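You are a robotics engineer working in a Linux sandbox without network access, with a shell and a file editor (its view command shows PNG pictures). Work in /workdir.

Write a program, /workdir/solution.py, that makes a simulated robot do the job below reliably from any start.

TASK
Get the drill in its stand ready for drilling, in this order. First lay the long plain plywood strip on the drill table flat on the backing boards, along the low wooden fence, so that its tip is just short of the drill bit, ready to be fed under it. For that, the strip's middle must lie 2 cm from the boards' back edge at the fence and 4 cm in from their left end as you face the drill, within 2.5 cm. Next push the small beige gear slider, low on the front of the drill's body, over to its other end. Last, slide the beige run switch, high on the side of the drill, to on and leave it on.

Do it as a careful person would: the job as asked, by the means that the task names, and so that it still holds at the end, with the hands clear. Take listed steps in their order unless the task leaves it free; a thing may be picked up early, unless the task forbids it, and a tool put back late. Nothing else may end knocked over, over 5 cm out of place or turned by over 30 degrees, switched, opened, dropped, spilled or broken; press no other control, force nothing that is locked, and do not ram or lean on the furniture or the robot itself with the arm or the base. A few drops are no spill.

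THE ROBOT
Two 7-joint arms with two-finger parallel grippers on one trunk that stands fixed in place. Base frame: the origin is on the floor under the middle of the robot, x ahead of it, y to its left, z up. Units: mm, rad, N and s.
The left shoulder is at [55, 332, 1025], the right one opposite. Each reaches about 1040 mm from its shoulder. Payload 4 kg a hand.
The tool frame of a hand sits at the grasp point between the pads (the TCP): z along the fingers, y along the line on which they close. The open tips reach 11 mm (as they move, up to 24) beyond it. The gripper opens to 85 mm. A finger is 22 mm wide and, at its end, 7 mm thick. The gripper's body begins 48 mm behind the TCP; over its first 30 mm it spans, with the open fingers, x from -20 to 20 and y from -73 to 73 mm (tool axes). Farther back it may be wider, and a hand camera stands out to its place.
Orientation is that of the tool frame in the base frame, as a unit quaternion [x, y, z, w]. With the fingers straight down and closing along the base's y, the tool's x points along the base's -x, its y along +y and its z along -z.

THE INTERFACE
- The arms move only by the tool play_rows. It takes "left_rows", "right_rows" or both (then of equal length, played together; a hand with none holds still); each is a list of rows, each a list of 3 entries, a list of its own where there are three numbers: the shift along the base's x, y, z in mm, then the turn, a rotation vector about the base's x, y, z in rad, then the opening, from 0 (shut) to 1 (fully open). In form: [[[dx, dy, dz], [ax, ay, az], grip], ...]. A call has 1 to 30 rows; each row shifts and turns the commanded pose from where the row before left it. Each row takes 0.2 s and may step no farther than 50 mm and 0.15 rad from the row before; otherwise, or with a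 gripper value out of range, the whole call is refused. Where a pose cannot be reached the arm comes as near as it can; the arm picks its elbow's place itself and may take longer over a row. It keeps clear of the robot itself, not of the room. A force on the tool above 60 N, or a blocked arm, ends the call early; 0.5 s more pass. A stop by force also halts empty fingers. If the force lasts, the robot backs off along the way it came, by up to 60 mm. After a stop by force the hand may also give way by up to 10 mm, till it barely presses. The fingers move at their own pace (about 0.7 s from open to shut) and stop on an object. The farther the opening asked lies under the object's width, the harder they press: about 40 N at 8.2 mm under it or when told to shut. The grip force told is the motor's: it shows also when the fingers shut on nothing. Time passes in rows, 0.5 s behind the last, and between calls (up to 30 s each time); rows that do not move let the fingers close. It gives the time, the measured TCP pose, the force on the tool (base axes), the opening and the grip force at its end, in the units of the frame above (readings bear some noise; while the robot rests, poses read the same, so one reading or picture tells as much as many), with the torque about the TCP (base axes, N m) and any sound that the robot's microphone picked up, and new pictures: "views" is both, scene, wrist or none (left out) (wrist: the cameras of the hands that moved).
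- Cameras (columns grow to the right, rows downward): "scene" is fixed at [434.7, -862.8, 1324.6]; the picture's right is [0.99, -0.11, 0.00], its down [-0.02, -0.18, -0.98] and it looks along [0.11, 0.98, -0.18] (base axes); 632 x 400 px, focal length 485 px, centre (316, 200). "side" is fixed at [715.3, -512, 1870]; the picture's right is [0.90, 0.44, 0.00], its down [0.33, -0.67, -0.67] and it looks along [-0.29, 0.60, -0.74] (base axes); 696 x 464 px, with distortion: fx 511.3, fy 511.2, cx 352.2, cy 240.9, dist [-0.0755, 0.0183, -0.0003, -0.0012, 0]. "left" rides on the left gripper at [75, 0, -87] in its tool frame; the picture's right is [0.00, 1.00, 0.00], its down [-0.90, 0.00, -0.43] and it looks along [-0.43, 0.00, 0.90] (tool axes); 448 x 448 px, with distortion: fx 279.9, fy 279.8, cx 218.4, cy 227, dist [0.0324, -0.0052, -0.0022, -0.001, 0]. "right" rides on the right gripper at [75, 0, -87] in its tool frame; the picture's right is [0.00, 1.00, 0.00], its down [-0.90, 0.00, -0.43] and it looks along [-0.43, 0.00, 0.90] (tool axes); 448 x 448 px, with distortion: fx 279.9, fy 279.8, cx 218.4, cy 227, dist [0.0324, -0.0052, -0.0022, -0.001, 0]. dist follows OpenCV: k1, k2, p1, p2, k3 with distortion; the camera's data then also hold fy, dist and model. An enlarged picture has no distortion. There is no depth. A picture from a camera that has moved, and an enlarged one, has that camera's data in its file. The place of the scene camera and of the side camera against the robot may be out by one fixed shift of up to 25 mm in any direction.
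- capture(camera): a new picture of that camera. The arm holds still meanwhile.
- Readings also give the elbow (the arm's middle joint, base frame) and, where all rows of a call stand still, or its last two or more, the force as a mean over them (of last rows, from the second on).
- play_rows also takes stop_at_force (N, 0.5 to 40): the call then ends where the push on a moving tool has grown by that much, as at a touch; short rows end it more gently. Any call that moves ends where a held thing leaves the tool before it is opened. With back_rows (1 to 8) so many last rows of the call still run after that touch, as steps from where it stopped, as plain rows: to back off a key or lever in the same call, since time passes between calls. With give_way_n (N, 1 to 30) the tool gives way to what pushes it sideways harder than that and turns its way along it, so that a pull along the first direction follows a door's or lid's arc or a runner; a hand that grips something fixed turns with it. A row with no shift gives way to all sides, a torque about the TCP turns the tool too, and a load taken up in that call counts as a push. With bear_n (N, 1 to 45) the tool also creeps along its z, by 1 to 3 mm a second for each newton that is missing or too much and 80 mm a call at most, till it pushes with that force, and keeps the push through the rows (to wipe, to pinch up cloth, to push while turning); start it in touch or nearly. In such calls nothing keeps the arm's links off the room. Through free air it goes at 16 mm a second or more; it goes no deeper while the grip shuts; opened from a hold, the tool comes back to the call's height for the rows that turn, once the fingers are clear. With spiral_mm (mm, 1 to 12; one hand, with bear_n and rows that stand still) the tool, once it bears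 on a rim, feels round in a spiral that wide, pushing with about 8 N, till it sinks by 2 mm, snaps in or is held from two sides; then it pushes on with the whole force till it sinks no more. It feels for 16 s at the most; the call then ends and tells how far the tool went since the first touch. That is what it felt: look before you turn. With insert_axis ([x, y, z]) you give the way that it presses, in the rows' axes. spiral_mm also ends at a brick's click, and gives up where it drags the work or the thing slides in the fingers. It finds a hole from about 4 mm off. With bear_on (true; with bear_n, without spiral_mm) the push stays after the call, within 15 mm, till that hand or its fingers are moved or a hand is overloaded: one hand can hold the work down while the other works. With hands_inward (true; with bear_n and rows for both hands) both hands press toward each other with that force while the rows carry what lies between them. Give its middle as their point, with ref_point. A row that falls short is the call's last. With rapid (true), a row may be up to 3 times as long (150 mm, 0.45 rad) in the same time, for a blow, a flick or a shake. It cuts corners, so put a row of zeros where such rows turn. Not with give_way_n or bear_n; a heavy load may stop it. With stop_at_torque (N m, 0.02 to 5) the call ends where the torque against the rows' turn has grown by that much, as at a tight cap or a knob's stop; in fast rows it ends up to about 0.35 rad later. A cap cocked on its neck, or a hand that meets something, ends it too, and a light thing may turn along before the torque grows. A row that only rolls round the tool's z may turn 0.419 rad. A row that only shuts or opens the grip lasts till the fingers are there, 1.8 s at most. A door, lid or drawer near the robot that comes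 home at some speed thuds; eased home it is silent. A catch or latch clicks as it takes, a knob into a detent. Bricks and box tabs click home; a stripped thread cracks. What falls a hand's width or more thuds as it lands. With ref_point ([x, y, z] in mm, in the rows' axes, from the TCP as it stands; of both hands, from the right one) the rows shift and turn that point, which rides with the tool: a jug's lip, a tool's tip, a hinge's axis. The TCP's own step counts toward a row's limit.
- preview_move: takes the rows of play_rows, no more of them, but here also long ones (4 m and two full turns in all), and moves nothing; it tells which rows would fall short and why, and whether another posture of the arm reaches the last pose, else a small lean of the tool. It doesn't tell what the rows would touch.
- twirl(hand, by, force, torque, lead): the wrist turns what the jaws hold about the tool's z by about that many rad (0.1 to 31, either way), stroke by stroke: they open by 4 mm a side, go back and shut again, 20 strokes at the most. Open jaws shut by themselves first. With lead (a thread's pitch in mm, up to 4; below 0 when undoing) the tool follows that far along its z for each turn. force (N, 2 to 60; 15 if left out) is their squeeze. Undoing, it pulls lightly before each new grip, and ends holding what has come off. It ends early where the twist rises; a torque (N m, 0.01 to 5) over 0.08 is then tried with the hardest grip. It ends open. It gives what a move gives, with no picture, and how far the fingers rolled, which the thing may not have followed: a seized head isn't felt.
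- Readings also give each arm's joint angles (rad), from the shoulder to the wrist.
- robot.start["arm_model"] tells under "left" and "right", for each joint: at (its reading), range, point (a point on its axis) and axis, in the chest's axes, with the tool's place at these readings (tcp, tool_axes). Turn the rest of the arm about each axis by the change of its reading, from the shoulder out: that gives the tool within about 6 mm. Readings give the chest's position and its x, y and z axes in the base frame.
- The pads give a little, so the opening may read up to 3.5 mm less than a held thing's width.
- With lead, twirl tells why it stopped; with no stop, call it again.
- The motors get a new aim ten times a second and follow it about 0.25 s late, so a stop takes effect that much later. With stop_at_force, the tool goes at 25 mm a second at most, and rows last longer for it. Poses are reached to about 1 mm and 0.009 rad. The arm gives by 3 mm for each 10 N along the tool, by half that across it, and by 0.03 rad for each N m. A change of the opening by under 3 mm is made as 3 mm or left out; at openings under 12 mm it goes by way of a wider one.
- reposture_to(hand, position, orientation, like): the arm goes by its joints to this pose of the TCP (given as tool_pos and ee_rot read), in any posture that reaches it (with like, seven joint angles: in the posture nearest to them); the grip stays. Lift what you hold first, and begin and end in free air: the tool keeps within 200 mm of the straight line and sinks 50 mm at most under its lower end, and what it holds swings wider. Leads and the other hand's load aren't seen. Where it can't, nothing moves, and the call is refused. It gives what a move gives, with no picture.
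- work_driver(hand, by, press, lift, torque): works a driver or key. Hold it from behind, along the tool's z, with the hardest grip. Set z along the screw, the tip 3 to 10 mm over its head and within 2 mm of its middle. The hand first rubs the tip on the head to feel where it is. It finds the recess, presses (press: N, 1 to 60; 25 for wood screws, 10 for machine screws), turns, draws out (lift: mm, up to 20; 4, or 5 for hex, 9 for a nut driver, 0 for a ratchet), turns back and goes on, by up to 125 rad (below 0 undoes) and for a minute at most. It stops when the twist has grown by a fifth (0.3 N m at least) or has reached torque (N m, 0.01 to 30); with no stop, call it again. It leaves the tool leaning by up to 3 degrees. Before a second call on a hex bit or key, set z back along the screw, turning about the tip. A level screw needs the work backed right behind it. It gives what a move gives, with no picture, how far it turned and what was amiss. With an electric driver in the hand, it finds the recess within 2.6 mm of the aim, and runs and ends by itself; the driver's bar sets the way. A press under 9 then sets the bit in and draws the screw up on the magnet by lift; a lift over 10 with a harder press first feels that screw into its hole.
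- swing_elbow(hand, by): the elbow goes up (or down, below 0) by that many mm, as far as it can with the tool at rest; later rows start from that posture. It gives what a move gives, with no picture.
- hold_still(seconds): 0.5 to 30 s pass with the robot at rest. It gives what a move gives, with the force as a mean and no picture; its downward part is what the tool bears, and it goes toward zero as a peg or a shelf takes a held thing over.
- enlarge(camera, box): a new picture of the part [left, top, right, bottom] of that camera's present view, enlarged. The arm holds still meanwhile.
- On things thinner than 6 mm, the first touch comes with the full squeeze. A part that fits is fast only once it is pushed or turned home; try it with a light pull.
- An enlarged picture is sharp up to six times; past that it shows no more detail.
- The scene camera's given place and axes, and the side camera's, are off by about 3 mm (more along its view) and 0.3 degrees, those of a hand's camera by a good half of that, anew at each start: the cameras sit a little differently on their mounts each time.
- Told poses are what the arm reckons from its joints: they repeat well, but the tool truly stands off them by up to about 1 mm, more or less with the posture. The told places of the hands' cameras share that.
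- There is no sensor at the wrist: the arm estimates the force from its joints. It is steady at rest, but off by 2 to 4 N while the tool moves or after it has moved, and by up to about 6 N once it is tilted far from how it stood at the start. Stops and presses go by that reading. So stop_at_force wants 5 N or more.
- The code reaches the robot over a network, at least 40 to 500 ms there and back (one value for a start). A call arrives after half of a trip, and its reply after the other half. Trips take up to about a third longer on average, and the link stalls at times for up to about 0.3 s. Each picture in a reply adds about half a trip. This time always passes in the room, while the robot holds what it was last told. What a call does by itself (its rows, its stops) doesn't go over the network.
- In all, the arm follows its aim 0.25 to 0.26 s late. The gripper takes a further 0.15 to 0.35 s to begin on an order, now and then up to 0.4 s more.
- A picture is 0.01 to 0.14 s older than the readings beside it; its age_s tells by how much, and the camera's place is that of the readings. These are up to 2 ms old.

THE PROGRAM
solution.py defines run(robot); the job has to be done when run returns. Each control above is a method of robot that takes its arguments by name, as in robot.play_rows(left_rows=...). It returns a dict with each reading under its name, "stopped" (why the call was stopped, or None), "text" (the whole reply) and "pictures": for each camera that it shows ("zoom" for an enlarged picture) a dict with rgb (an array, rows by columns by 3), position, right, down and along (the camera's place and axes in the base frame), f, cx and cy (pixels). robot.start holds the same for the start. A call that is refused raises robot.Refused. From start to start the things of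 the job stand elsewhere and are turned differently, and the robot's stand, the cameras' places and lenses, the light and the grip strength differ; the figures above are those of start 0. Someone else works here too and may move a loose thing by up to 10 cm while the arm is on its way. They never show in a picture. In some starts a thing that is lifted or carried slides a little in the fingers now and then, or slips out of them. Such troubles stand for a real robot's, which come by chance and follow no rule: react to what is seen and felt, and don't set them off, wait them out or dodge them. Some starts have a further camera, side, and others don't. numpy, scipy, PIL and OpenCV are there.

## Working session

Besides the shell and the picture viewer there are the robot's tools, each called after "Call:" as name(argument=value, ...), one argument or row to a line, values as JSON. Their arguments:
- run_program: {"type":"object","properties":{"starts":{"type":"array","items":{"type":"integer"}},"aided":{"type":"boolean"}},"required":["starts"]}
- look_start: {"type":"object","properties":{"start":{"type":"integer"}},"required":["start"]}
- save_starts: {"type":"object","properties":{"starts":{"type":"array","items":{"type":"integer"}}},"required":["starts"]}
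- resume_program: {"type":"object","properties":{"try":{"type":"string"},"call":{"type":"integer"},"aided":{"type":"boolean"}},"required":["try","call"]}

Start 0 reads:
clock: 0.0
left_tool_pos: [373.8, 335.3, 1129.5]
left_ee_rot: [0.0, 1.0, 0.0, 0.0]
left_contact_force: [0.0, 0.0, 0.0]
left_torque: [0.0, 0.0, 0.0]
left_gripper_width: 85.3
left_grasp_force: 0.1
left_joint angles: [-1.119, 0.604, -1.916, 1.567, 0.576, 1.766, 2.403]
left_elbow: [150.1, 546.9, 1374.1]
right_tool_pos: [374.2, -334.5, 1129.2]
right_ee_rot: [-0.002, 1.0, 0.0, 0.001]
right_contact_force: [0.0, 0.0, 0.0]
right_torque: [0.0, 0.0, 0.0]
right_gripper_width: 85.3
right_grasp_force: 0.0
right_joint angles: [-1.913, -0.386, -1.332, 1.567, -0.375, 1.662, -2.574]
right_elbow: [105.0, -171.9, 1412.1]
chest position: [-0.2, 0.0, 1024.7]
chest axes: [[1.0, 0.0, 0.0], [0.0, 1.0, 0.0], [0.0, 0.0, 1.0]]
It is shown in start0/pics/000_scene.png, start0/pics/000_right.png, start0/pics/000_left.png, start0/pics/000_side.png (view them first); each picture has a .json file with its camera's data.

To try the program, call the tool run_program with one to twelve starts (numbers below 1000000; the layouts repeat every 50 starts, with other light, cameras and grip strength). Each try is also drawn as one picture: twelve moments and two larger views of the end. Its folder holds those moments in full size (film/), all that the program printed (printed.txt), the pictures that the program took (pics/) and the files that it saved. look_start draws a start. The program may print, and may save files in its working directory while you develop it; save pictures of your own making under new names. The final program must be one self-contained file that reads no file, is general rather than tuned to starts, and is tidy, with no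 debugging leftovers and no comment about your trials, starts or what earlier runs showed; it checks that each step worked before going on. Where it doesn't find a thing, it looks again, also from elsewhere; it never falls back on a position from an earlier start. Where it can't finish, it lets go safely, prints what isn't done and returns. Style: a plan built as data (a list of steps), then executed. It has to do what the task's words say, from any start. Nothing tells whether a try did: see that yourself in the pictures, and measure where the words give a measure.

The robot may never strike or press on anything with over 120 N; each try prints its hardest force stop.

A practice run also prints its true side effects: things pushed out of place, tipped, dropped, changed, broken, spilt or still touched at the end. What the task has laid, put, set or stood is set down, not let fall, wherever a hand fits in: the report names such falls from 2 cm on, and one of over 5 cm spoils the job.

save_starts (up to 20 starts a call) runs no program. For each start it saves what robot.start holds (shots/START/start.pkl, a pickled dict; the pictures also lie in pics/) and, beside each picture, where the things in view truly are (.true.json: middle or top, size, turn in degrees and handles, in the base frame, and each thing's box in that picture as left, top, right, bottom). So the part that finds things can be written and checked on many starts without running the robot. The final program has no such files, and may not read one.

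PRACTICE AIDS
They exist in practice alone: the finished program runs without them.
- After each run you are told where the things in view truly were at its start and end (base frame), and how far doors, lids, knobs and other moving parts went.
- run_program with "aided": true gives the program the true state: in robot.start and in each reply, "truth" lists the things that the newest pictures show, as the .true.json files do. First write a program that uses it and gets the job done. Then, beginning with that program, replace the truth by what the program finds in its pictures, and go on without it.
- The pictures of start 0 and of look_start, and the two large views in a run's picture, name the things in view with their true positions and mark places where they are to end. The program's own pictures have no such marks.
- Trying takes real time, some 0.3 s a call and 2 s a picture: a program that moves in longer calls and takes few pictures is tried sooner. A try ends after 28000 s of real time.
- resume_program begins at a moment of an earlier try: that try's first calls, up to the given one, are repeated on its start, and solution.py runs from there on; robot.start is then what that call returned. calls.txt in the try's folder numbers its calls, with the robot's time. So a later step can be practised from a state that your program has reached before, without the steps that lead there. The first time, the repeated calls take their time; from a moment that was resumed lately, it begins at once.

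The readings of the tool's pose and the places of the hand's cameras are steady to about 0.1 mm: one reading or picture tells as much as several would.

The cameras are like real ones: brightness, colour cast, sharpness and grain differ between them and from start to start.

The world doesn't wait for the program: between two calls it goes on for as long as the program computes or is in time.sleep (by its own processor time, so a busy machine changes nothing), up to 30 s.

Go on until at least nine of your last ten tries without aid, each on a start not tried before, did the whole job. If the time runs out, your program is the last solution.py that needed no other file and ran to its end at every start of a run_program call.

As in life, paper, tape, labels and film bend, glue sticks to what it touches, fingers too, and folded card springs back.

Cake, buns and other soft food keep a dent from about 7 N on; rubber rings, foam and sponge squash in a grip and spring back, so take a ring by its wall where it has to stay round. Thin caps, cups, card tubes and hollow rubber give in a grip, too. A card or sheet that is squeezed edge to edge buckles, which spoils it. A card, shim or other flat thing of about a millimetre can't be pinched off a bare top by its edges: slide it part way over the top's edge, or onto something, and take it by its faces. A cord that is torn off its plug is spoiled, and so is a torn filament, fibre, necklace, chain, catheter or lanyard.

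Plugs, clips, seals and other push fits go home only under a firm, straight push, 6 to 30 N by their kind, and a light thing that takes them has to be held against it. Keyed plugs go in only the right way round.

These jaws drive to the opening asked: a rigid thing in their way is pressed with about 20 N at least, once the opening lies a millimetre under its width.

```bash
cd /workdir; ls -laR . | head -50; cat start0/pics/*.json
```

```text
.:
total 16
drwxr-xr-x  4 agent agent 4096 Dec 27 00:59 .
drwxr-xr-x 22 root  root  4096 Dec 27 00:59 ..
drwxr-xr-x  2 agent agent 4096 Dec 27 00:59 pics
drwxr-xr-x  3 agent agent 4096 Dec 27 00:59 start0

./pics:
total 8
drwxr-xr-x 2 agent agent 4096 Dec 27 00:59 .
drwxr-xr-x 4 agent agent 4096 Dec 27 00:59 ..

./start0:
total 12
drwxr-xr-x 3 agent agent 4096 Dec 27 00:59 .
drwxr-xr-x 4 agent agent 4096 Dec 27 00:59 ..
drwxr-xr-x 2 agent agent 4096 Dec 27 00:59 pics

./start0/pics:
total 1500
drwxr-xr-x 2 agent agent   4096 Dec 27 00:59 .
drwxr-xr-x 3 agent agent   4096 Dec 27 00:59 ..
-rw-r--r-- 1 agent agent    270 Jan  1  1970 000_left.json
-rw-r--r-- 1 agent agent 261990 Jan  1  1970 000_left.png
-rw-r--r-- 1 agent agent    274 Jan  1  1970 000_right.json
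-rw-r--r-- 1 agent agent 217527 Jan  1  1970 000_right.png
-rw-r--r-- 1 agent agent    194 Jan  1  1970 000_scene.json
-rw-r--r-- 1 agent agent 460253 Jan  1  1970 000_scene.png
-rw-r--r-- 1 agent agent    275 Jan  1  1970 000_side.json
-rw-r--r-- 1 agent agent 561619 Jan  1  1970 000_side.png
{"position": [298.9, 335.3, 1217.3], "right": [0.0005, 1.0, -0.0013], "down": [0.9021, 0.0, 0.4317], "along": [0.4317, -0.0014, -0.9021], "f": 279.9, "cx": 218.4, "cy": 227.0, "fy": 279.8, "dist": [0.0324, -0.0052, -0.0022, -0.001, 0], "model": "radial", "age_s": 0.038}{"position": [298.4, -334.5, 1216.7], "right": [-0.0035, 1.0, -0.0012], "down": [0.9013, 0.0036, 0.4332], "along": [0.4332, 0.0004, -0.9013], "f": 279.9, "cx": 218.4, "cy": 227.0, "fy": 279.8, "dist": [0.0324, -0.0052, -0.0022, -0.001, 0], "model": "radial", "age_s": 0.026}{"position": [434.7, -862.8, 1324.6], "right": [0.9937, -0.1117, 0.0], "down": [-0.0197, -0.1757, -0.9842], "along": [0.11, 0.9781, -0.1768], "f": 484.8, "cx": 316.0, "cy": 200.0, "age_s": 0.05}{"position": [715.3, -512.0, 1870.0], "right": [0.8982, 0.4396, 0.0], "down": [0.3267, -0.6674, -0.6692], "along": [-0.2942, 0.6011, -0.743], "f": 511.3, "cx": 352.2, "cy": 240.9, "fy": 511.2, "dist": [-0.0755, 0.0183, -0.0003, -0.0012, 0], "model": "radial", "age_s": 0.033}
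```

View /workdir/start0/pics/000_scene.png

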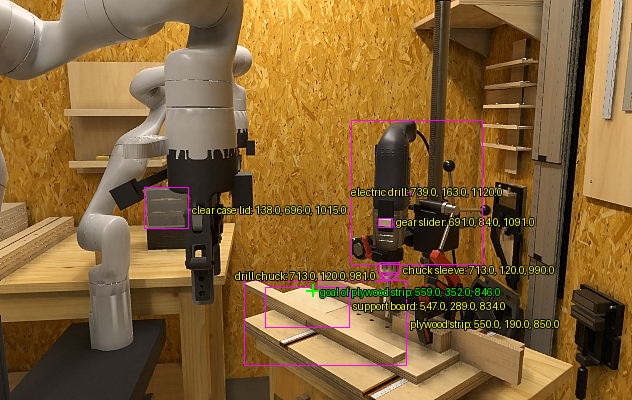

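View /workdir/start0/pics/000_side.png

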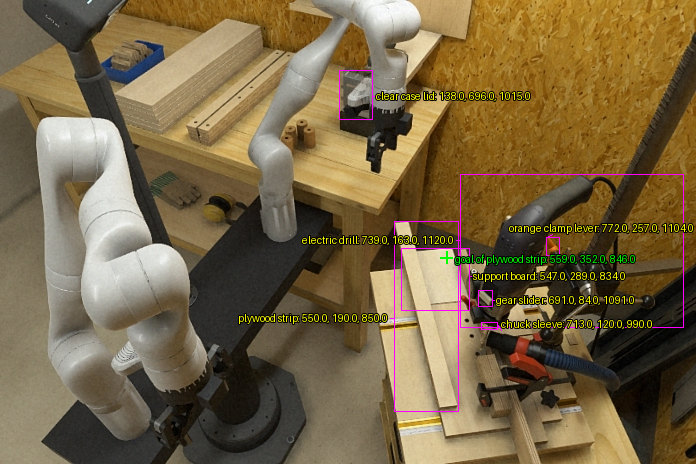

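View /workdir/start0/pics/000_left.png

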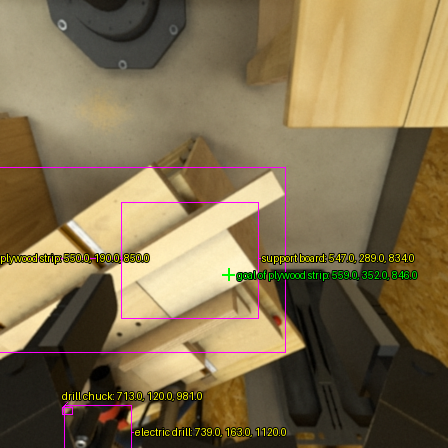

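View /workdir/start0/pics/000_right.png

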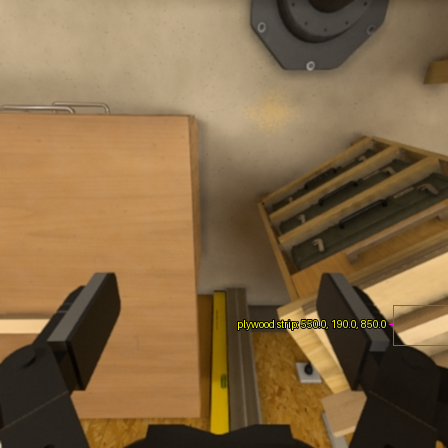

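Call:
save_starts(
  starts=[0,1,2,3,4,5,6,7,8,9,10,11,12,13,14,15,16,17,18,19],
)

```text
shots/0: start.pkl, pics/000_scene.true.json, pics/000_right.true.json, pics/000_left.true.json, pics/000_side.true.json
shots/1: start.pkl, pics/000_scene.true.json, pics/000_right.true.json, pics/000_left.true.json, pics/000_side.true.json
shots/2: start.pkl, pics/000_scene.true.json, pics/000_right.true.json, pics/000_left.true.json, pics/000_side.true.json
shots/3: start.pkl, pics/000_scene.true.json, pics/000_right.true.json, pics/000_left.true.json, pics/000_side.true.json
shots/4: start.pkl, pics/000_scene.true.json, pics/000_right.true.json, pics/000_left.true.json, pics/000_side.true.json
shots/5: start.pkl, pics/000_scene.true.json, pics/000_right.true.json, pics/000_left.true.json, pics/000_side.true.json
shots/6: start.pkl, pics/000_scene.true.json, pics/000_right.true.json, pics/000_left.true.json, pics/000_side.true.json
shots/7: start.pkl, pics/000_scene.true.json, pics/000_right.true.json, pics/000_left.true.json, pics/000_side.true.json
shots/8: start.pkl, pics/000_scene.true.json, pics/000_right.true.json, pics/000_left.true.json, pics/000_side.true.json
shots/9: start.pkl, pics/000_scene.true.json, pics/000_right.true.json, pics/000_left.true.json, pics/000_side.true.json
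shots/10: start.pkl, pics/000_scene.true.json, pics/000_right.true.json, pics/000_left.true.json, pics/000_side.true.json
shots/11: start.pkl, pics/000_scene.true.json, pics/000_right.true.json, pics/000_left.true.json, pics/000_side.true.json
shots/12: start.pkl, pics/000_scene.true.json, pics/000_right.true.json, pics/000_left.true.json, pics/000_side.true.json
shots/13: start.pkl, pics/000_scene.true.json, pics/000_right.true.json, pics/000_left.true.json, pics/000_side.true.json
shots/14: start.pkl, pics/000_scene.true.json, pics/000_right.true.json, pics/000_left.true.json, pics/000_side.true.json
shots/15: start.pkl, pics/000_scene.true.json, pics/000_right.true.json, pics/000_left.true.json, pics/000_side.true.json
shots/16: start.pkl, pics/000_scene.true.json, pics/000_right.true.json, pics/000_left.true.json, pics/000_side.true.json
shots/17: start.pkl, pics/000_scene.true.json, pics/000_right.true.json, pics/000_left.true.json, pics/000_side.true.json
shots/18: start.pkl, pics/000_scene.true.json, pics/000_right.true.json, pics/000_left.true.json, pics/000_side.true.json
shots/19: start.pkl, pics/000_scene.true.json, pics/000_right.true.json, pics/000_left.true.json, pics/000_side.true.json
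```

```bash
cd /workdir; ls -R shots | head -40; nproc; free -g; python3 -V; python3 -c "import cv2, scipy, numpy; print(cv2.__version__, scipy.__version__, numpy.__version__)"; pip list 2>/dev/null
```

```text
shots:
0
1
10
11
12
13
14
15
16
17
18
19
2
3
4
5
6
7
8
9

shots/0:
pics
start.pkl

shots/0/pics:
000_left.json
000_left.png
000_left.true.json
000_right.json
000_right.png
000_right.true.json
000_scene.json
000_scene.png
000_scene.true.json
000_side.json
000_side.png
000_side.true.json

2
               total        used        free      shared  buff/cache   available
Mem:               3           0           3           0           0           3
Swap:              0           0           0
Python 3.13.15
4.12.0 1.16.1 2.3.5
```

```bash
cd /workdir; for c in scene side left right; do echo $c; cat shots/0/pics/000_$c.true.json; echo; done; python3 -c "
import pickle
d=pickle.load(open('shots/0/start.pkl','rb'))
for k,v in d.items():
    if k=='pictures':
        for c,p in v.items(): print(c,{a:(b if a!='rgb' else b.shape) for a,b in p.items()})
    else: print(k,':',v)
"
```

```text
scene
{"time_s": 0.0, "things": [{"name": "plywood strip", "centre": [550.0, 190.0, 850.0], "size": [533.0, 38.0, 15.0], "yaw": -57.0, "tilt": 0, "foot_top_z": [843.0, 858.0], "box": [244, 280, 406, 365]}, {"name": "support board", "centre": [547.0, 289.0, 834.0], "size": [171.0, 137.0, 18.0], "yaw": -57.0, "tilt": 0, "foot_top_z": [825.0, 843.0], "box": [265, 287, 349, 327]}, {"name": "gear slider", "centre": [691.0, 84.0, 1091.0], "handles": [[690.0, 82.0, 1091.0]], "moves": "slides", "axis": [0.0, 0.0, 1.0], "now": -0.0, "shut_open": [0.0, 22.0], "box": [378, 218, 392, 227]}, {"name": "electric drill", "centre": [739.0, 163.0, 1120.0], "moves": "slides", "axis": [-0.84, -0.55,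 0.0], "now": -0.0, "shut_open": [0.0, 48.0], "box": [351, 120, 482, 264]}, {"name": "orange clamp lever", "centre": [772.0, 257.0, 1104.0], "handles": [[762.0, 256.0, 1116.0]], "moves": "turns", "axis": [-0.55, 0.84, 0.0], "pivot": [781.0, 258.0, 1093.0], "now": -0.0, "shut_open": [0.0, 80.0]}, {"name": "chuck sleeve", "centre": [713.0, 120.0, 990.0], "handles": [[713.0, 120.0, 989.0]], "moves": "turns", "axis": [0.0, 0.0, 1.0], "pivot": [713.0, 120.0, 957.0], "now": 0.0, "shut_open": [0.0, 180.0], "box": [379, 262, 399, 274]}, {"name": "drill chuck", "centre": [713.0, 120.0, 981.0], "moves": "turns", "axis": [0.0, 0.0, -1.0], "pivot": [713.0, 120.0, 957.0], "now": 0.0, "shut_open": [0.0, 360.0], "box": [382, 272, 396, 279]}, {"name": "clear case lid", "centre": [138.0, 696.0, 1015.0], "handles": [[74.0, 702.0, 1020.0]], "moves": "turns", "axis": [0.0, 0.0, 1.0], "pivot": [202.0, 716.0, 1010.0], "now": 0.0, "shut_open": [0.0, 120.0], "box": [144, 187, 188, 228]}]}
side
{"time_s": 0.0, "things": [{"name": "plywood strip", "centre": [550.0, 190.0, 850.0], "size": [533.0, 38.0, 15.0], "yaw": -57.0, "tilt": 0, "foot_top_z": [843.0, 858.0], "box": [394, 221, 458, 411]}, {"name": "support board", "centre": [547.0, 289.0, 834.0], "size": [171.0, 137.0, 18.0], "yaw": -57.0, "tilt": 0, "foot_top_z": [825.0, 843.0], "box": [401, 248, 469, 310]}, {"name": "gear slider", "centre": [691.0, 84.0, 1091.0], "handles": [[690.0, 82.0, 1091.0]], "moves": "slides", "axis": [0.0, 0.0, 1.0], "now": -0.0, "shut_open": [0.0, 22.0], "box": [478, 290, 492, 306]}, {"name": "electric drill", "centre": [739.0, 163.0, 1120.0], "moves": "slides", "axis": [-0.84, -0.55, 0.0], "now": -0.0, "shut_open": [0.0, 48.0], "box": [460, 174, 683, 327]}, {"name": "orange clamp lever", "centre": [772.0, 257.0, 1104.0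], "handles": [[762.0, 256.0, 1116.0]], "moves": "turns", "axis": [-0.55, 0.84, 0.0], "pivot": [781.0, 258.0, 1093.0], "now": -0.0, "shut_open": [0.0, 80.0], "box": [546, 237, 559, 255]}, {"name": "chuck sleeve", "centre": [713.0, 120.0, 990.0], "handles": [[713.0, 120.0, 989.0]], "moves": "turns", "axis": [0.0, 0.0, 1.0], "pivot": [713.0, 120.0, 957.0], "now": 0.0, "shut_open": [0.0, 180.0], "box": [481, 322, 497, 329]}, {"name": "drill chuck", "centre": [713.0, 120.0, 981.0], "moves": "turns", "axis": [0.0, 0.0, -1.0], "pivot": [713.0, 120.0, 957.0], "now": 0.0, "shut_open": [0.0, 360.0]}, {"name": "clear case lid", "centre": [138.0, 696.0, 1015.0], "handles": [[74.0, 702.0, 1020.0]], "moves": "turns", "axis": [0.0, 0.0, 1.0], "pivot": [202.0, 716.0, 1010.0], "now": 0.0, "shut_open": [0.0, 120.0], "box": [339, 70, 372, 119]}]}
left
{"time_s": 0.0, "things": [{"name": "plywood strip", "centre": [550.0, 190.0, 850.0], "size": [533.0, 38.0, 15.0], "yaw": -57.0, "tilt": 0, "foot_top_z": [843.0, 858.0], "box": [-6, 167, 285, 352]}, {"name": "support board", "centre": [547.0, 289.0, 834.0], "size": [171.0, 137.0, 18.0], "yaw": -57.0, "tilt": 0, "foot_top_z": [825.0, 843.0], "box": [121, 202, 258, 318]}, {"name": "gear slider", "centre": [691.0, 84.0, 1091.0], "handles": [[690.0, 82.0, 1091.0]], "moves": "slides", "axis": [0.0, 0.0, 1.0], "now": -0.0, "shut_open": [0.0, 22.0]}, {"name": "electric drill", "centre": [739.0, 163.0, 1120.0], "moves": "slides", "axis": [-0.84, -0.55, 0.0], "now": -0.0, "shut_open": [0.0, 48.0], "box": [64, 405, 131, 458]}, {"name": "orange clamp lever", "centre": [772.0, 257.0, 1104.0], "handles": [[762.0, 256.0, 1116.0]], "moves": "turns", "axis": [-0.55, 0.84, 0.0], "pivot": [781.0, 258.0, 1093.0], "now": -0.0, "shut_open": [0.0, 80.0]}, {"name":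 "chuck sleeve", "centre": [713.0, 120.0, 990.0], "handles": [[713.0, 120.0, 989.0]], "moves": "turns", "axis": [0.0, 0.0, 1.0], "pivot": [713.0, 120.0, 957.0], "now": 0.0, "shut_open": [0.0, 180.0]}, {"name": "drill chuck", "centre": [713.0, 120.0, 981.0], "moves": "turns", "axis": [0.0, 0.0, -1.0], "pivot": [713.0, 120.0, 957.0], "now": 0.0, "shut_open": [0.0, 360.0], "box": [62, 407, 72, 414]}, {"name": "clear case lid", "centre": [138.0, 696.0, 1015.0], "handles": [[74.0, 702.0, 1020.0]], "moves": "turns", "axis": [0.0, 0.0, 1.0], "pivot": [202.0, 716.0, 1010.0], "now": 0.0, "shut_open": [0.0, 120.0]}]}
right
{"time_s": 0.0, "things": [{"name": "plywood strip", "centre": [550.0, 190.0, 850.0], "size": [533.0, 38.0, 15.0], "yaw": -57.0, "tilt": 0, "foot_top_z": [843.0, 858.0], "box": [393, 305, 449, 345]}, {"name": "support board", "centre": [547.0, 289.0, 834.0], "size": [171.0, 137.0, 18.0], "yaw": -57.0, "tilt": 0, "foot_top_z": [825.0, 843.0]}, {"name": "gear slider", "centre": [691.0, 84.0, 1091.0], "handles": [[690.0, 82.0, 1091.0]], "moves": "slides", "axis": [0.0, 0.0, 1.0], "now": -0.0, "shut_open": [0.0, 22.0]}, {"name": "electric drill", "centre": [739.0, 163.0, 1120.0], "moves": "slides", "axis": [-0.84, -0.55, 0.0], "now": -0.0, "shut_open": [0.0, 48.0]}, {"name": "orange clamp lever", "centre": [772.0, 257.0, 1104.0], "handles": [[762.0, 256.0, 1116.0]], "moves": "turns", "axis": [-0.55, 0.84, 0.0], "pivot": [781.0, 258.0, 1093.0], "now": -0.0, "shut_open": [0.0, 80.0]}, {"name": "chuck sleeve", "centre": [713.0, 120.0, 990.0], "handles": [[713.0, 120.0, 989.0]], "moves": "turns", "axis": [0.0, 0.0, 1.0], "pivot": [713.0, 120.0, 957.0], "now": 0.0, "shut_open": [0.0, 180.0]}, {"name": "drill chuck", "centre": [713.0, 120.0, 981.0], "moves": "turns", "axis":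 [0.0, 0.0, -1.0], "pivot": [713.0, 120.0, 957.0], "now": 0.0, "shut_open": [0.0, 360.0]}, {"name": "clear case lid", "centre": [138.0, 696.0, 1015.0], "handles": [[74.0, 702.0, 1020.0]], "moves": "turns", "axis": [0.0, 0.0, 1.0], "pivot": [202.0, 716.0, 1010.0], "now": 0.0, "shut_open": [0.0, 120.0]}]}
stopped : None
text : clock: 0.0
left_tool_pos: [373.8, 335.3, 1129.5]
left_ee_rot: [0.0, 1.0, 0.0, 0.0]
left_contact_force: [0.0, 0.0, 0.0]
left_torque: [0.0, 0.0, 0.0]
left_gripper_width: 85.3
left_grasp_force: 0.1
left_joint angles: [-1.119, 0.604, -1.916, 1.567, 0.576, 1.766, 2.403]
left_elbow: [150.1, 546.9, 1374.1]
right_tool_pos: [374.2, -334.5, 1129.2]
right_ee_rot: [-0.002, 1.0, 0.0, 0.001]
right_contact_force: [0.0, 0.0, 0.0]
right_torque: [0.0, 0.0, 0.0]
right_gripper_width: 85.3
right_grasp_force: 0.0
right_joint angles: [-1.913, -0.386, -1.332, 1.567, -0.375, 1.662, -2.574]
right_elbow: [105.0, -171.9, 1412.1]
chest position: [-0.2, 0.0, 1024.7]
chest axes: [[1.0, 0.0, 0.0], [0.0, 1.0, 0.0], [0.0, 0.0, 1.0]]
clock : 0.0
left_tool_pos : [373.8, 335.3, 1129.5]
left_ee_rot : [0.0, 1.0, 0.0, 0.0]
left_contact_force : [0.0, 0.0, 0.0]
left_torque : [0.0, 0.0, 0.0]
left_gripper_width : 85.3
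left_grasp_force : 0.1
left_joint angles : [-1.119, 0.604, -1.916, 1.567, 0.576, 1.766, 2.403]
left_elbow : [150.1, 546.9, 1374.1]
right_tool_pos : [374.2, -334.5, 1129.2]
right_ee_rot : [-0.002, 1.0, 0.0, 0.001]
right_contact_force : [0.0, 0.0, 0.0]
right_torque : [0.0, 0.0, 0.0]
right_gripper_width : 85.3
right_grasp_force : 0.0
right_joint angles : [-1.913, -0.386, -1.332, 1.567, -0.375, 1.662, -2.574]
right_elbow : [105.0, -171.9, 1412.1]
chest position : [-0.2, 0.0, 1024.7]
chest axes : [[1.0, 0.0, 0.0], [0.0, 1.0, 0.0], [0.0, 0.0, 1.0]]
scene {'position': array([ 434.7, -862.8, 1324.6]), 'right': array([ 0.9937, -0.1117,  0.    ]), 'down': array([-0.0197, -0.1757, -0.9842]), 'along': array([ 0.11  ,  0.9781, -0.1768]), 'f': 484.8, 'cx': 316.0, 'cy': 200.0, 'age_s': 0.05, 'rgb': (400, 632, 3)}
right {'position': array([ 298.4, -334.5, 1216.7]), 'right': array([-0.0035,  1.    , -0.0012]), 'down': array([0.9013, 0.0036, 0.4332]), 'along': array([ 4.332e-01,  4.000e-04, -9.013e-01]), 'f': 279.9, 'cx': 218.4, 'cy': 227.0, 'fy': 279.8, 'dist': array([ 0.0324, -0.0052, -0.0022, -0.001 ,  0.    ]), 'model': 'radial', 'age_s': 0.026, 'rgb': (448, 448, 3)}
left {'position': array([ 298.9,  335.3, 1217.3]), 'right': array([ 5.0e-04,  1.0e+00, -1.3e-03]), 'down': array([0.9021, 0.    , 0.4317]), 'along': array([ 0.4317, -0.0014, -0.9021]), 'f': 279.9, 'cx': 218.4, 'cy': 227.0, 'fy': 279.8, 'dist': array([ 0.0324, -0.0052, -0.0022, -0.001 ,  0.    ]), 'model': 'radial', 'age_s': 0.038, 'rgb': (448, 448, 3)}
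side {'position': array([ 715.3, -512. , 1870. ]), 'right': array([0.8982, 0.4396, 0.    ]), 'down': array([ 0.3267, -0.6674, -0.6692]), 'along': array([-0.2942,  0.6011, -0.743 ]), 'f': 511.3, 'cx': 352.2, 'cy': 240.9, 'fy': 511.2, 'dist': array([-0.0755,  0.0183, -0.0003, -0.0012,  0.    ]), 'model': 'radial', 'age_s': 0.033, 'rgb': (464, 696, 3)}
arm_model : {'left': {'at': [-1.11841, 0.60458, -1.9162, 1.568, 0.57666, 1.76645, 2.40314], 'range': [[-3.05433, 3.05433], [-2.19911, 2.19911], [-3.05433, 3.05433], [0.03491, 2.53073], [-3.05433, 3.05433], [-2.04204, 2.04204], [-3.05433, 3.05433]], 'point': [[60.0, 330.0, -128.4], [55.2, 332.3, 0.0], [101.7, 442.7, 173.1], [149.9, 546.7, 349.6], [296.9, 405.6, 393.6], [373.6, 335.5, 414.2], [373.6, 335.3, 246.8]], 'axis': [[0.0, 0.0, -1.0], [-0.8994, 0.4371, 0.0], [0.2484, 0.5112, 0.8228], [0.6429, 0.5483, -0.5348], [0.7252, -0.6604, 0.1948], [0.6733, 0.7394, 0.0], [0.0003, -0.0003, -1.0]], 'slides': [False, False, False, False, False, False, False], 'tcp': [373.6, 335.3, 104.7], 'tool_axes': [[-1.0, 0.0001, -0.0003], [0.0001, 1.0, -0.0003], [0.0003, -0.0003, -1.0]]}, 'right': {'at': [-1.91375, -0.38519, -1.33221, 1.56783, -0.37612, 1.66068, -2.57419], 'range': [[-3.05433, 3.05433], [-2.19911, 2.19911], [-3.05433, 3.05433], [0.03491, 2.53073], [-3.05433, 3.05433], [-2.04204, 2.04204], [-3.05433, 3.05433]], 'point': [[60.0, -330.0, -128.4], [54.9, -328.2, 0.0], [75.5, -251.6, 195.0], [105.4, -172.3, 387.6], [284.2, -278.2, 404.4], [373.5, -334.4, 414.0], [373.9, -334.3, 246.6]], 'axis': [[0.0, 0.0, 1.0], [0.9418, -0.3362, 0.0], [-0.1263, -0.3538, -0.9267], [0.5253, 0.7686, -0.3651], [-0.8418, 0.5319, -0.0915], [0.5341, 0.8454, 0.0007], [-0.0018, 0.0003, 1.0]], 'slides': [False, False, False, False, False, False, False], 'tcp':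 [374.2, -334.4, 104.5], 'tool_axes': [[-1.0, -0.0039, -0.0018], [-0.0039, 1.0, -0.0003], [0.0018, -0.0003, -1.0]]}}
```

Call:
save_starts(
  starts=[20,21,22,23,24,25,26,27,28,29,30,31,32,33,34,35,36,37,38,39],
)

```text
shots/20: start.pkl, pics/000_scene.true.json, pics/000_right.true.json, pics/000_left.true.json, pics/000_side.true.json
shots/21: start.pkl, pics/000_scene.true.json, pics/000_right.true.json, pics/000_left.true.json, pics/000_side.true.json
shots/22: start.pkl, pics/000_scene.true.json, pics/000_right.true.json, pics/000_left.true.json, pics/000_side.true.json
shots/23: start.pkl, pics/000_scene.true.json, pics/000_right.true.json, pics/000_left.true.json, pics/000_side.true.json
shots/24: start.pkl, pics/000_scene.true.json, pics/000_right.true.json, pics/000_left.true.json, pics/000_side.true.json
shots/25: start.pkl, pics/000_scene.true.json, pics/000_right.true.json, pics/000_left.true.json, pics/000_side.true.json
shots/26: start.pkl, pics/000_scene.true.json, pics/000_right.true.json, pics/000_left.true.json, pics/000_side.true.json
shots/27: start.pkl, pics/000_scene.true.json, pics/000_right.true.json, pics/000_left.true.json, pics/000_side.true.json
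shots/28: start.pkl, pics/000_scene.true.json, pics/000_right.true.json, pics/000_left.true.json, pics/000_side.true.json
shots/29: start.pkl, pics/000_scene.true.json, pics/000_right.true.json, pics/000_left.true.json, pics/000_side.true.json
shots/30: start.pkl, pics/000_scene.true.json, pics/000_right.true.json, pics/000_left.true.json, pics/000_side.true.json
shots/31: start.pkl, pics/000_scene.true.json, pics/000_right.true.json, pics/000_left.true.json, pics/000_side.true.json
shots/32: start.pkl, pics/000_scene.true.json, pics/000_right.true.json, pics/000_left.true.json, pics/000_side.true.json
shots/33: start.pkl, pics/000_scene.true.json, pics/000_right.true.json, pics/000_left.true.json, pics/000_side.true.json
shots/34: start.pkl, pics/000_scene.true.json, pics/000_right.true.json, pics/000_left.true.json, pics/000_side.true.json
shots/35: start.pkl, pics/000_scene.true.json, pics/000_right.true.json, pics/000_left.true.json, pics/000_side.true.json
shots/36: start.pkl, pics/000_scene.true.json, pics/000_right.true.json, pics/000_left.true.json, pics/000_side.true.json
shots/37: start.pkl, pics/000_scene.true.json, pics/000_right.true.json, pics/000_left.true.json, pics/000_side.true.json
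shots/38: start.pkl, pics/000_scene.true.json, pics/000_right.true.json, pics/000_left.true.json, pics/000_side.true.json
shots/39: start.pkl, pics/000_scene.true.json, pics/000_right.true.json, pics/000_left.true.json, pics/000_side.true.json
```

```bash
cd /workdir; mkdir -p dev; cat > dev/common.py <<'E'
import pickle, json, glob, numpy as np, cv2
def load(s): return pickle.load(open(f'/workdir/shots/{s}/start.pkl','rb'))
def truth(s):
    T={}
    for f in glob.glob(f'/workdir/shots/{s}/pics/*.true.json'):
        for t in json.load(open(f))['things']: T.setdefault(t['name'],t)
    return T
E
cat > dev/summ.py <<'E'
from common import *
names=set()
for s in range(40):
    d=load(s);T=truth(s); names|=set(T)
    st=T.get('plywood strip');b=T.get('support board');g=T.get('gear slider');c=T.get('drill chuck');e=T.get('electric drill')
    print(s,list(d['pictures']),'strip',st['centre'],st['yaw'],st['size'],'board',b and (b['centre'],b['yaw'],b['size']),'gear',g and (g['centre'],g['now']),'chuck',c and c['centre'], e and (e['axis'],e['now']), d['left_tool_pos'],d['right_tool_pos'],d['chest position'])
print(names)
E
cd dev; python3 summ.py
```

```text
0 ['scene', 'right', 'left', 'side'] strip [550.0, 190.0, 850.0] -57.0 [533.0, 38.0, 15.0] board ([547.0, 289.0, 834.0], -57.0, [171.0, 137.0, 18.0]) gear ([691.0, 84.0, 1091.0], -0.0) chuck [713.0, 120.0, 981.0] ([-0.84, -0.55, 0.0], -0.0) [373.8, 335.3, 1129.5] [374.2, -334.5, 1129.2] [-0.2, 0.0, 1024.7]
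1 ['scene', 'right', 'left', 'side'] strip [325.0, 594.0, 850.0] -12.0 [533.0, 38.0, 15.0] board ([253.0, 662.0, 834.0], -12.0, [171.0, 137.0, 18.0]) gear ([500.0, 619.0, 1091.0], -0.0) chuck [490.0, 660.0, 981.0] ([-0.21, -0.98, 0.0], -0.0) [374.2, 335.6, 1129.5] [373.3, -335.4, 1129.2] [0.1, -0.3, 1024.7]
2 ['scene', 'right', 'left', 'side'] strip [325.0, 594.0, 850.0] -12.0 [533.0, 38.0, 15.0] board ([253.0, 662.0, 834.0], -12.0, [171.0, 137.0, 18.0]) gear ([500.0, 619.0, 1091.0], -0.0) chuck [490.0, 660.0, 981.0] ([-0.21, -0.98, 0.0], -0.0) [163.8, 655.8, 1129.8] [373.1, -335.1, 1129.1] [-0.0, -0.0, 1024.8]
3 ['scene', 'right', 'left', 'side'] strip [550.0, 190.0, 850.0] -57.0 [533.0, 38.0, 15.0] board ([547.0, 289.0, 834.0], -57.0, [171.0, 137.0, 18.0]) gear ([691.0, 84.0, 1091.0], -0.0) chuck None ([-0.84, -0.55, 0.0], -0.0) [373.5, 335.1, 1129.1] [373.9, -334.8, 1129.4] [-0.1, 0.0, 1024.8]
4 ['scene', 'right', 'left', 'side'] strip [550.0, 190.0, 850.0] -57.0 [533.0, 38.0, 15.0] board ([547.0, 289.0, 834.0], -57.0, [171.0, 137.0, 18.0]) gear None chuck None ([-0.84, -0.55, 0.0], -0.0) [373.7, 335.2, 1129.6] [373.5, -335.4, 1129.3] [-0.0, -0.1, 1024.9]
5 ['scene', 'right', 'left', 'side'] strip [325.0, 594.0, 850.0] -12.0 [533.0, 38.0, 15.0] board ([253.0, 662.0, 834.0], -12.0, [171.0, 137.0, 18.0]) gear ([500.0, 619.0, 1091.0], -0.0) chuck [490.0, 660.0, 981.0] ([-0.21, -0.98, 0.0], -0.0) [163.0, 655.6, 1129.0] [373.4, -335.4, 1129.1] [0.1, -0.1, 1024.8]
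6 ['scene', 'right', 'left', 'side'] strip [550.0, 190.0, 850.0] -57.0 [533.0, 38.0, 15.0] board ([547.0, 289.0, 834.0], -57.0, [171.0, 137.0, 18.0]) gear ([691.0, 84.0, 1091.0], -0.0) chuck [713.0, 120.0, 981.0] ([-0.84, -0.55, 0.0], -0.0) [373.4, 335.7, 1129.0] [374.0, -335.4, 1129.6] [-0.2, 0.0, 1024.9]
7 ['scene', 'right', 'left', 'side'] strip [325.0, 594.0, 850.0] -12.0 [533.0, 38.0, 15.0] board ([253.0, 662.0, 834.0], -12.0, [171.0, 137.0, 18.0]) gear ([500.0, 619.0, 1091.0], -0.0) chuck None ([-0.21, -0.98, 0.0], -0.0) [373.0, 334.7, 1129.5] [373.6, -335.4, 1128.9] [0.1, 0.0, 1024.8]
8 ['scene', 'right', 'left', 'side'] strip [600.0, 190.0, 850.0] -57.0 [533.0, 38.0, 15.0] board ([597.0, 289.0, 834.0], -57.0, [171.0, 137.0, 18.0]) gear ([741.0, 84.0, 1091.0], -0.0) chuck None ([-0.84, -0.55, 0.0], -0.0) [373.8, 335.2, 1129.6] [373.5, -335.3, 1129.2] [0.0, -0.2, 1024.9]
9 ['scene', 'right', 'left', 'side'] strip [600.0, 190.0, 850.0] -57.0 [533.0, 38.0, 15.0] board ([597.0, 289.0, 834.0], -57.0, [171.0, 137.0, 18.0]) gear ([741.0, 84.0, 1091.0], -0.0) chuck None ([-0.84, -0.55, 0.0], -0.0) [373.8, 335.2, 1129.8] [374.1, -335.3, 1129.5] [0.2, -0.1, 1024.8]
10 ['scene', 'right', 'left', 'side'] strip [600.0, 190.0, 850.0] -57.0 [533.0, 38.0, 15.0] board ([597.0, 289.0, 834.0], -57.0, [171.0, 137.0, 18.0]) gear ([741.0, 84.0, 1091.0], -0.0) chuck None ([-0.84, -0.55, 0.0], -0.0) [373.7, 335.2, 1129.5] [373.8, -335.8, 1129.7] [-0.2, 0.1, 1025.0]
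11 ['scene', 'right', 'left', 'side'] strip [600.0, 190.0, 850.0] -57.0 [533.0, 38.0, 15.0] board ([597.0, 289.0, 834.0], -57.0, [171.0, 137.0, 18.0]) gear ([741.0, 84.0, 1091.0], -0.0) chuck None ([-0.84, -0.55, 0.0], -0.0) [374.4, 336.0, 1129.6] [373.6, -335.2, 1129.2] [0.0, 0.0, 1025.0]
12 ['scene', 'right', 'left', 'side'] strip [600.0, 240.0, 850.0] -57.0 [533.0, 38.0, 15.0] board ([597.0, 339.0, 834.0], -57.0, [171.0, 137.0, 18.0]) gear ([741.0, 134.0, 1091.0], -0.0) chuck [763.0, 170.0, 981.0] ([-0.84, -0.55, 0.0], -0.0) [373.6, 335.3, 1129.5] [373.6, -335.3, 1129.5] [-0.0, -0.0, 1024.9]
13 ['scene', 'right', 'left', 'side'] strip [600.0, 240.0, 850.0] -57.0 [533.0, 38.0, 15.0] board ([597.0, 339.0, 834.0], -57.0, [171.0, 137.0, 18.0]) gear ([741.0, 134.0, 1091.0], -0.0) chuck [763.0, 170.0, 981.0] ([-0.84, -0.55, 0.0], -0.0) [373.3, 335.7, 1129.3] [373.8, -336.3, 1129.6] [-0.1, 0.1, 1024.8]
14 ['scene', 'right', 'left', 'side'] strip [550.0, 190.0, 850.0] -57.0 [533.0, 38.0, 15.0] board ([547.0, 289.0, 834.0], -57.0, [171.0, 137.0, 18.0]) gear ([691.0, 84.0, 1091.0], -0.0) chuck [713.0, 120.0, 981.0] ([-0.84, -0.55, 0.0], -0.0) [373.9, 335.2, 1129.2] [373.7, -335.5, 1129.5] [0.1, -0.1, 1024.9]
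15 ['scene', 'right', 'left', 'side'] strip [600.0, 190.0, 850.0] -57.0 [533.0, 38.0, 15.0] board ([597.0, 289.0, 834.0], -57.0, [171.0, 137.0, 18.0]) gear ([741.0, 84.0, 1091.0], -0.0) chuck None ([-0.84, -0.55, 0.0], -0.0) [373.5, 335.6, 1129.7] [373.7, -335.5, 1129.4] [-0.0, -0.0, 1024.9]
16 ['scene', 'right', 'left', 'side'] strip [600.0, 190.0, 850.0] -57.0 [533.0, 38.0, 15.0] board ([597.0, 289.0, 834.0], -57.0, [171.0, 137.0, 18.0]) gear ([741.0, 84.0, 1091.0], -0.0) chuck None ([-0.84, -0.55, 0.0], -0.0) [373.9, 335.5, 1130.1] [373.5, -335.4, 1129.3] [-0.0, -0.0, 1024.6]
17 ['scene', 'right', 'left', 'side'] strip [550.0, 190.0, 850.0] -57.0 [533.0, 38.0, 15.0] board ([547.0, 289.0, 834.0], -57.0, [171.0, 137.0, 18.0]) gear ([691.0, 84.0, 1091.0], -0.0) chuck [713.0, 120.0, 981.0] ([-0.84, -0.55, 0.0], -0.0) [373.9, 334.8, 1129.9] [373.6, -335.4, 1129.3] [0.0, -0.3, 1024.6]
18 ['scene', 'right', 'left', 'side'] strip [325.0, 594.0, 850.0] -12.0 [533.0, 38.0, 15.0] board ([253.0, 662.0, 834.0], -12.0, [171.0, 137.0, 18.0]) gear ([500.0, 619.0, 1091.0], -0.0) chuck [490.0, 660.0, 981.0] ([-0.21, -0.98, 0.0], -0.0) [373.6, 335.6, 1129.3] [373.2, -335.3, 1129.2] [0.0, 0.1, 1024.9]
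19 ['scene', 'right', 'left', 'side'] strip [550.0, 190.0, 850.0] -57.0 [533.0, 38.0, 15.0] board ([547.0, 289.0, 834.0], -57.0, [171.0, 137.0, 18.0]) gear ([691.0, 84.0, 1091.0], -0.0) chuck [713.0, 120.0, 981.0] ([-0.84, -0.55, 0.0], -0.0) [373.7, 335.9, 1129.3] [374.2, -335.4, 1129.8] [0.0, -0.0, 1024.8]
20 ['scene', 'right', 'left', 'side'] strip [600.0, 190.0, 850.0] -57.0 [533.0, 38.0, 15.0] board ([597.0, 289.0, 834.0], -57.0, [171.0, 137.0, 18.0]) gear ([741.0, 84.0, 1091.0], -0.0) chuck None ([-0.84, -0.55, 0.0], -0.0) [374.3, 335.7, 1130.2] [373.5, -335.2, 1129.4] [-0.1, -0.2, 1024.9]
21 ['scene', 'right', 'left', 'side'] strip [600.0, 190.0, 850.0] -57.0 [533.0, 38.0, 15.0] board ([597.0, 289.0, 834.0], -57.0, [171.0, 137.0, 18.0]) gear ([741.0, 84.0, 1091.0], -0.0) chuck None ([-0.84, -0.55, 0.0], -0.0) [374.0, 334.5, 1129.6] [373.6, -335.3, 1129.2] [0.0, -0.0, 1025.0]
22 ['scene', 'right', 'left', 'side'] strip [600.0, 190.0, 850.0] -57.0 [533.0, 38.0, 15.0] board ([597.0, 289.0, 834.0], -57.0, [171.0, 137.0, 18.0]) gear ([741.0, 84.0, 1091.0], -0.0) chuck None None [373.6, 335.6, 1129.3] [373.7, -334.9, 1129.5] [-0.2, -0.1, 1024.9]
23 ['scene', 'right', 'left', 'side'] strip [600.0, 190.0, 850.0] -57.0 [533.0, 38.0, 15.0] board ([597.0, 289.0, 834.0], -57.0, [171.0, 137.0, 18.0]) gear ([741.0, 84.0, 1091.0], -0.0) chuck None ([-0.84, -0.55, 0.0], -0.0) [373.4, 334.8, 1129.8] [373.6, -335.5, 1129.3] [-0.0, 0.0, 1024.8]
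24 ['scene', 'right', 'left', 'side'] strip [600.0, 190.0, 850.0] -57.0 [533.0, 38.0, 15.0] board ([597.0, 289.0, 834.0], -57.0, [171.0, 137.0, 18.0]) gear ([741.0, 84.0, 1091.0], -0.0) chuck None ([-0.84, -0.55, 0.0], -0.0) [373.9, 336.1, 1130.0] [374.0, -335.5, 1129.2] [-0.1, -0.2, 1024.8]
25 ['scene', 'right', 'left', 'side'] strip [600.0, 190.0, 850.0] -57.0 [533.0, 38.0, 15.0] board ([597.0, 289.0, 834.0], -57.0, [171.0, 137.0, 18.0]) gear ([741.0, 84.0, 1091.0], -0.0) chuck None ([-0.84, -0.55, 0.0], -0.0) [373.9, 335.1, 1129.7] [373.6, -335.6, 1129.4] [-0.3, 0.1, 1024.7]
26 ['scene', 'right', 'left', 'side'] strip [325.0, 594.0, 850.0] -12.0 [533.0, 38.0, 15.0] board ([253.0, 662.0, 834.0], -12.0, [171.0, 137.0, 18.0]) gear ([500.0, 619.0, 1091.0], -0.0) chuck [490.0, 660.0, 981.0] ([-0.21, -0.98, 0.0], -0.0) [164.2, 655.6, 1129.9] [373.0, -334.9, 1129.2] [0.1, 0.0, 1024.8]
27 ['scene', 'right', 'left', 'side'] strip [600.0, 190.0, 850.0] -57.0 [533.0, 38.0, 15.0] board ([597.0, 289.0, 834.0], -57.0, [171.0, 137.0, 18.0]) gear ([741.0, 84.0, 1091.0], -0.0) chuck None ([-0.84, -0.55, 0.0], -0.0) [374.0, 334.9, 1129.4] [373.8, -335.5, 1129.3] [-0.1, -0.2, 1024.7]
28 ['scene', 'right', 'left', 'side'] strip [600.0, 190.0, 850.0] -57.0 [533.0, 38.0, 15.0] board ([597.0, 289.0, 834.0], -57.0, [171.0, 137.0, 18.0]) gear ([741.0, 84.0, 1091.0], -0.0) chuck None None [374.0, 335.5, 1129.3] [374.0, -335.6, 1129.3] [-0.0, -0.0, 1024.8]
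29 ['scene', 'right', 'left', 'side'] strip [600.0, 190.0, 850.0] -57.0 [533.0, 38.0, 15.0] board ([597.0, 289.0, 834.0], -57.0, [171.0, 137.0, 18.0]) gear ([741.0, 84.0, 1091.0], -0.0) chuck None ([-0.84, -0.55, 0.0], -0.0) [374.0, 335.2, 1129.5] [373.5, -334.9, 1129.3] [0.1, -0.1, 1024.8]
30 ['scene', 'right', 'left', 'side'] strip [600.0, 190.0, 850.0] -57.0 [533.0, 38.0, 15.0] board ([597.0, 289.0, 834.0], -57.0, [171.0, 137.0, 18.0]) gear ([741.0, 84.0, 1091.0], -0.0) chuck None ([-0.84, -0.55, 0.0], -0.0) [373.7, 335.4, 1129.0] [373.5, -335.3, 1129.5] [-0.2, 0.2, 1024.8]
31 ['scene', 'right', 'left', 'side'] strip [550.0, 190.0, 850.0] -57.0 [533.0, 38.0, 15.0] board ([547.0, 289.0, 834.0], -57.0, [171.0, 137.0, 18.0]) gear ([691.0, 84.0, 1091.0], -0.0) chuck [713.0, 120.0, 981.0] ([-0.84, -0.55, 0.0], -0.0) [373.6, 335.5, 1129.4] [373.4, -335.7, 1129.7] [-0.1, -0.1, 1024.8]
32 ['scene', 'right', 'left', 'side'] strip [325.0, 594.0, 850.0] -12.0 [533.0, 38.0, 15.0] board ([253.0, 662.0, 834.0], -12.0, [171.0, 137.0, 18.0]) gear ([500.0, 619.0, 1091.0], -0.0) chuck [490.0, 660.0, 981.0] ([-0.21, -0.98, 0.0], -0.0) [163.8, 655.4, 1129.4] [373.3, -335.3, 1129.4] [-0.1, 0.1, 1024.9]
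33 ['scene', 'right', 'left', 'side'] strip [550.0, 190.0, 850.0] -57.0 [533.0, 38.0, 15.0] board ([547.0, 289.0, 834.0], -57.0, [171.0, 137.0, 18.0]) gear ([691.0, 84.0, 1091.0], -0.0) chuck [713.0, 120.0, 981.0] ([-0.84, -0.55, 0.0], -0.0) [373.8, 335.2, 1129.4] [373.6, -335.2, 1129.3] [0.1, 0.1, 1024.6]
34 ['scene', 'right', 'left', 'side'] strip [600.0, 190.0, 850.0] -57.0 [533.0, 38.0, 15.0] board ([597.0, 289.0, 834.0], -57.0, [171.0, 137.0, 18.0]) gear ([741.0, 84.0, 1091.0], -0.0) chuck None ([-0.84, -0.55, 0.0], -0.0) [373.7, 335.1, 1129.8] [374.2, -335.0, 1129.6] [-0.0, 0.1, 1024.8]
35 ['scene', 'right', 'left', 'side'] strip [600.0, 190.0, 850.0] -57.0 [533.0, 38.0, 15.0] board ([597.0, 289.0, 834.0], -57.0, [171.0, 137.0, 18.0]) gear ([741.0, 84.0, 1091.0], -0.0) chuck None ([-0.84, -0.55, 0.0], -0.0) [373.8, 335.7, 1129.6] [373.6, -335.3, 1129.3] [-0.0, -0.1, 1024.7]
36 ['scene', 'right', 'left', 'side'] strip [600.0, 190.0, 850.0] -57.0 [533.0, 38.0, 15.0] board ([597.0, 289.0, 834.0], -57.0, [171.0, 137.0, 18.0]) gear ([741.0, 84.0, 1091.0], -0.0) chuck None None [373.6, 335.3, 1129.4] [373.7, -335.4, 1129.3] [-0.1, -0.1, 1024.7]
37 ['scene', 'right', 'left', 'side'] strip [600.0, 190.0, 850.0] -57.0 [533.0, 38.0, 15.0] board ([597.0, 289.0, 834.0], -57.0, [171.0, 137.0, 18.0]) gear ([741.0, 84.0, 1091.0], -0.0) chuck None None [373.5, 335.7, 1129.2] [373.7, -335.5, 1129.4] [-0.0, -0.2, 1024.7]
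38 ['scene', 'right', 'left', 'side'] strip [600.0, 190.0, 850.0] -57.0 [533.0, 38.0, 15.0] board ([597.0, 289.0, 834.0], -57.0, [171.0, 137.0, 18.0]) gear ([741.0, 84.0, 1091.0], -0.0) chuck None None [373.2, 335.9, 1129.3] [373.4, -335.4, 1129.5] [0.0, 0.0, 1024.9]
39 ['scene', 'right', 'left', 'side'] strip [600.0, 190.0, 850.0] -57.0 [533.0, 38.0, 15.0] board ([597.0, 289.0, 834.0], -57.0, [171.0, 137.0, 18.0]) gear ([741.0, 84.0, 1091.0], -0.0) chuck None ([-0.84, -0.55, 0.0], -0.0) [373.7, 335.3, 1129.0] [373.8, -336.0, 1129.7] [-0.1, 0.0, 1024.9]
{'chuck sleeve', 'drill trigger', 'backing board', 'support board', 'clear case lid', 'drill fence', 'gear slider', 'drill run switch', 'dowel pin', 'feed lever', 'wooden roller', 'plywood strip', 'orange clamp lever', 'bar clamp', 'drill carriage', 'clamp trigger', 'boom crank', 'drill bit', 'drill chuck', 'electric drill'}
```

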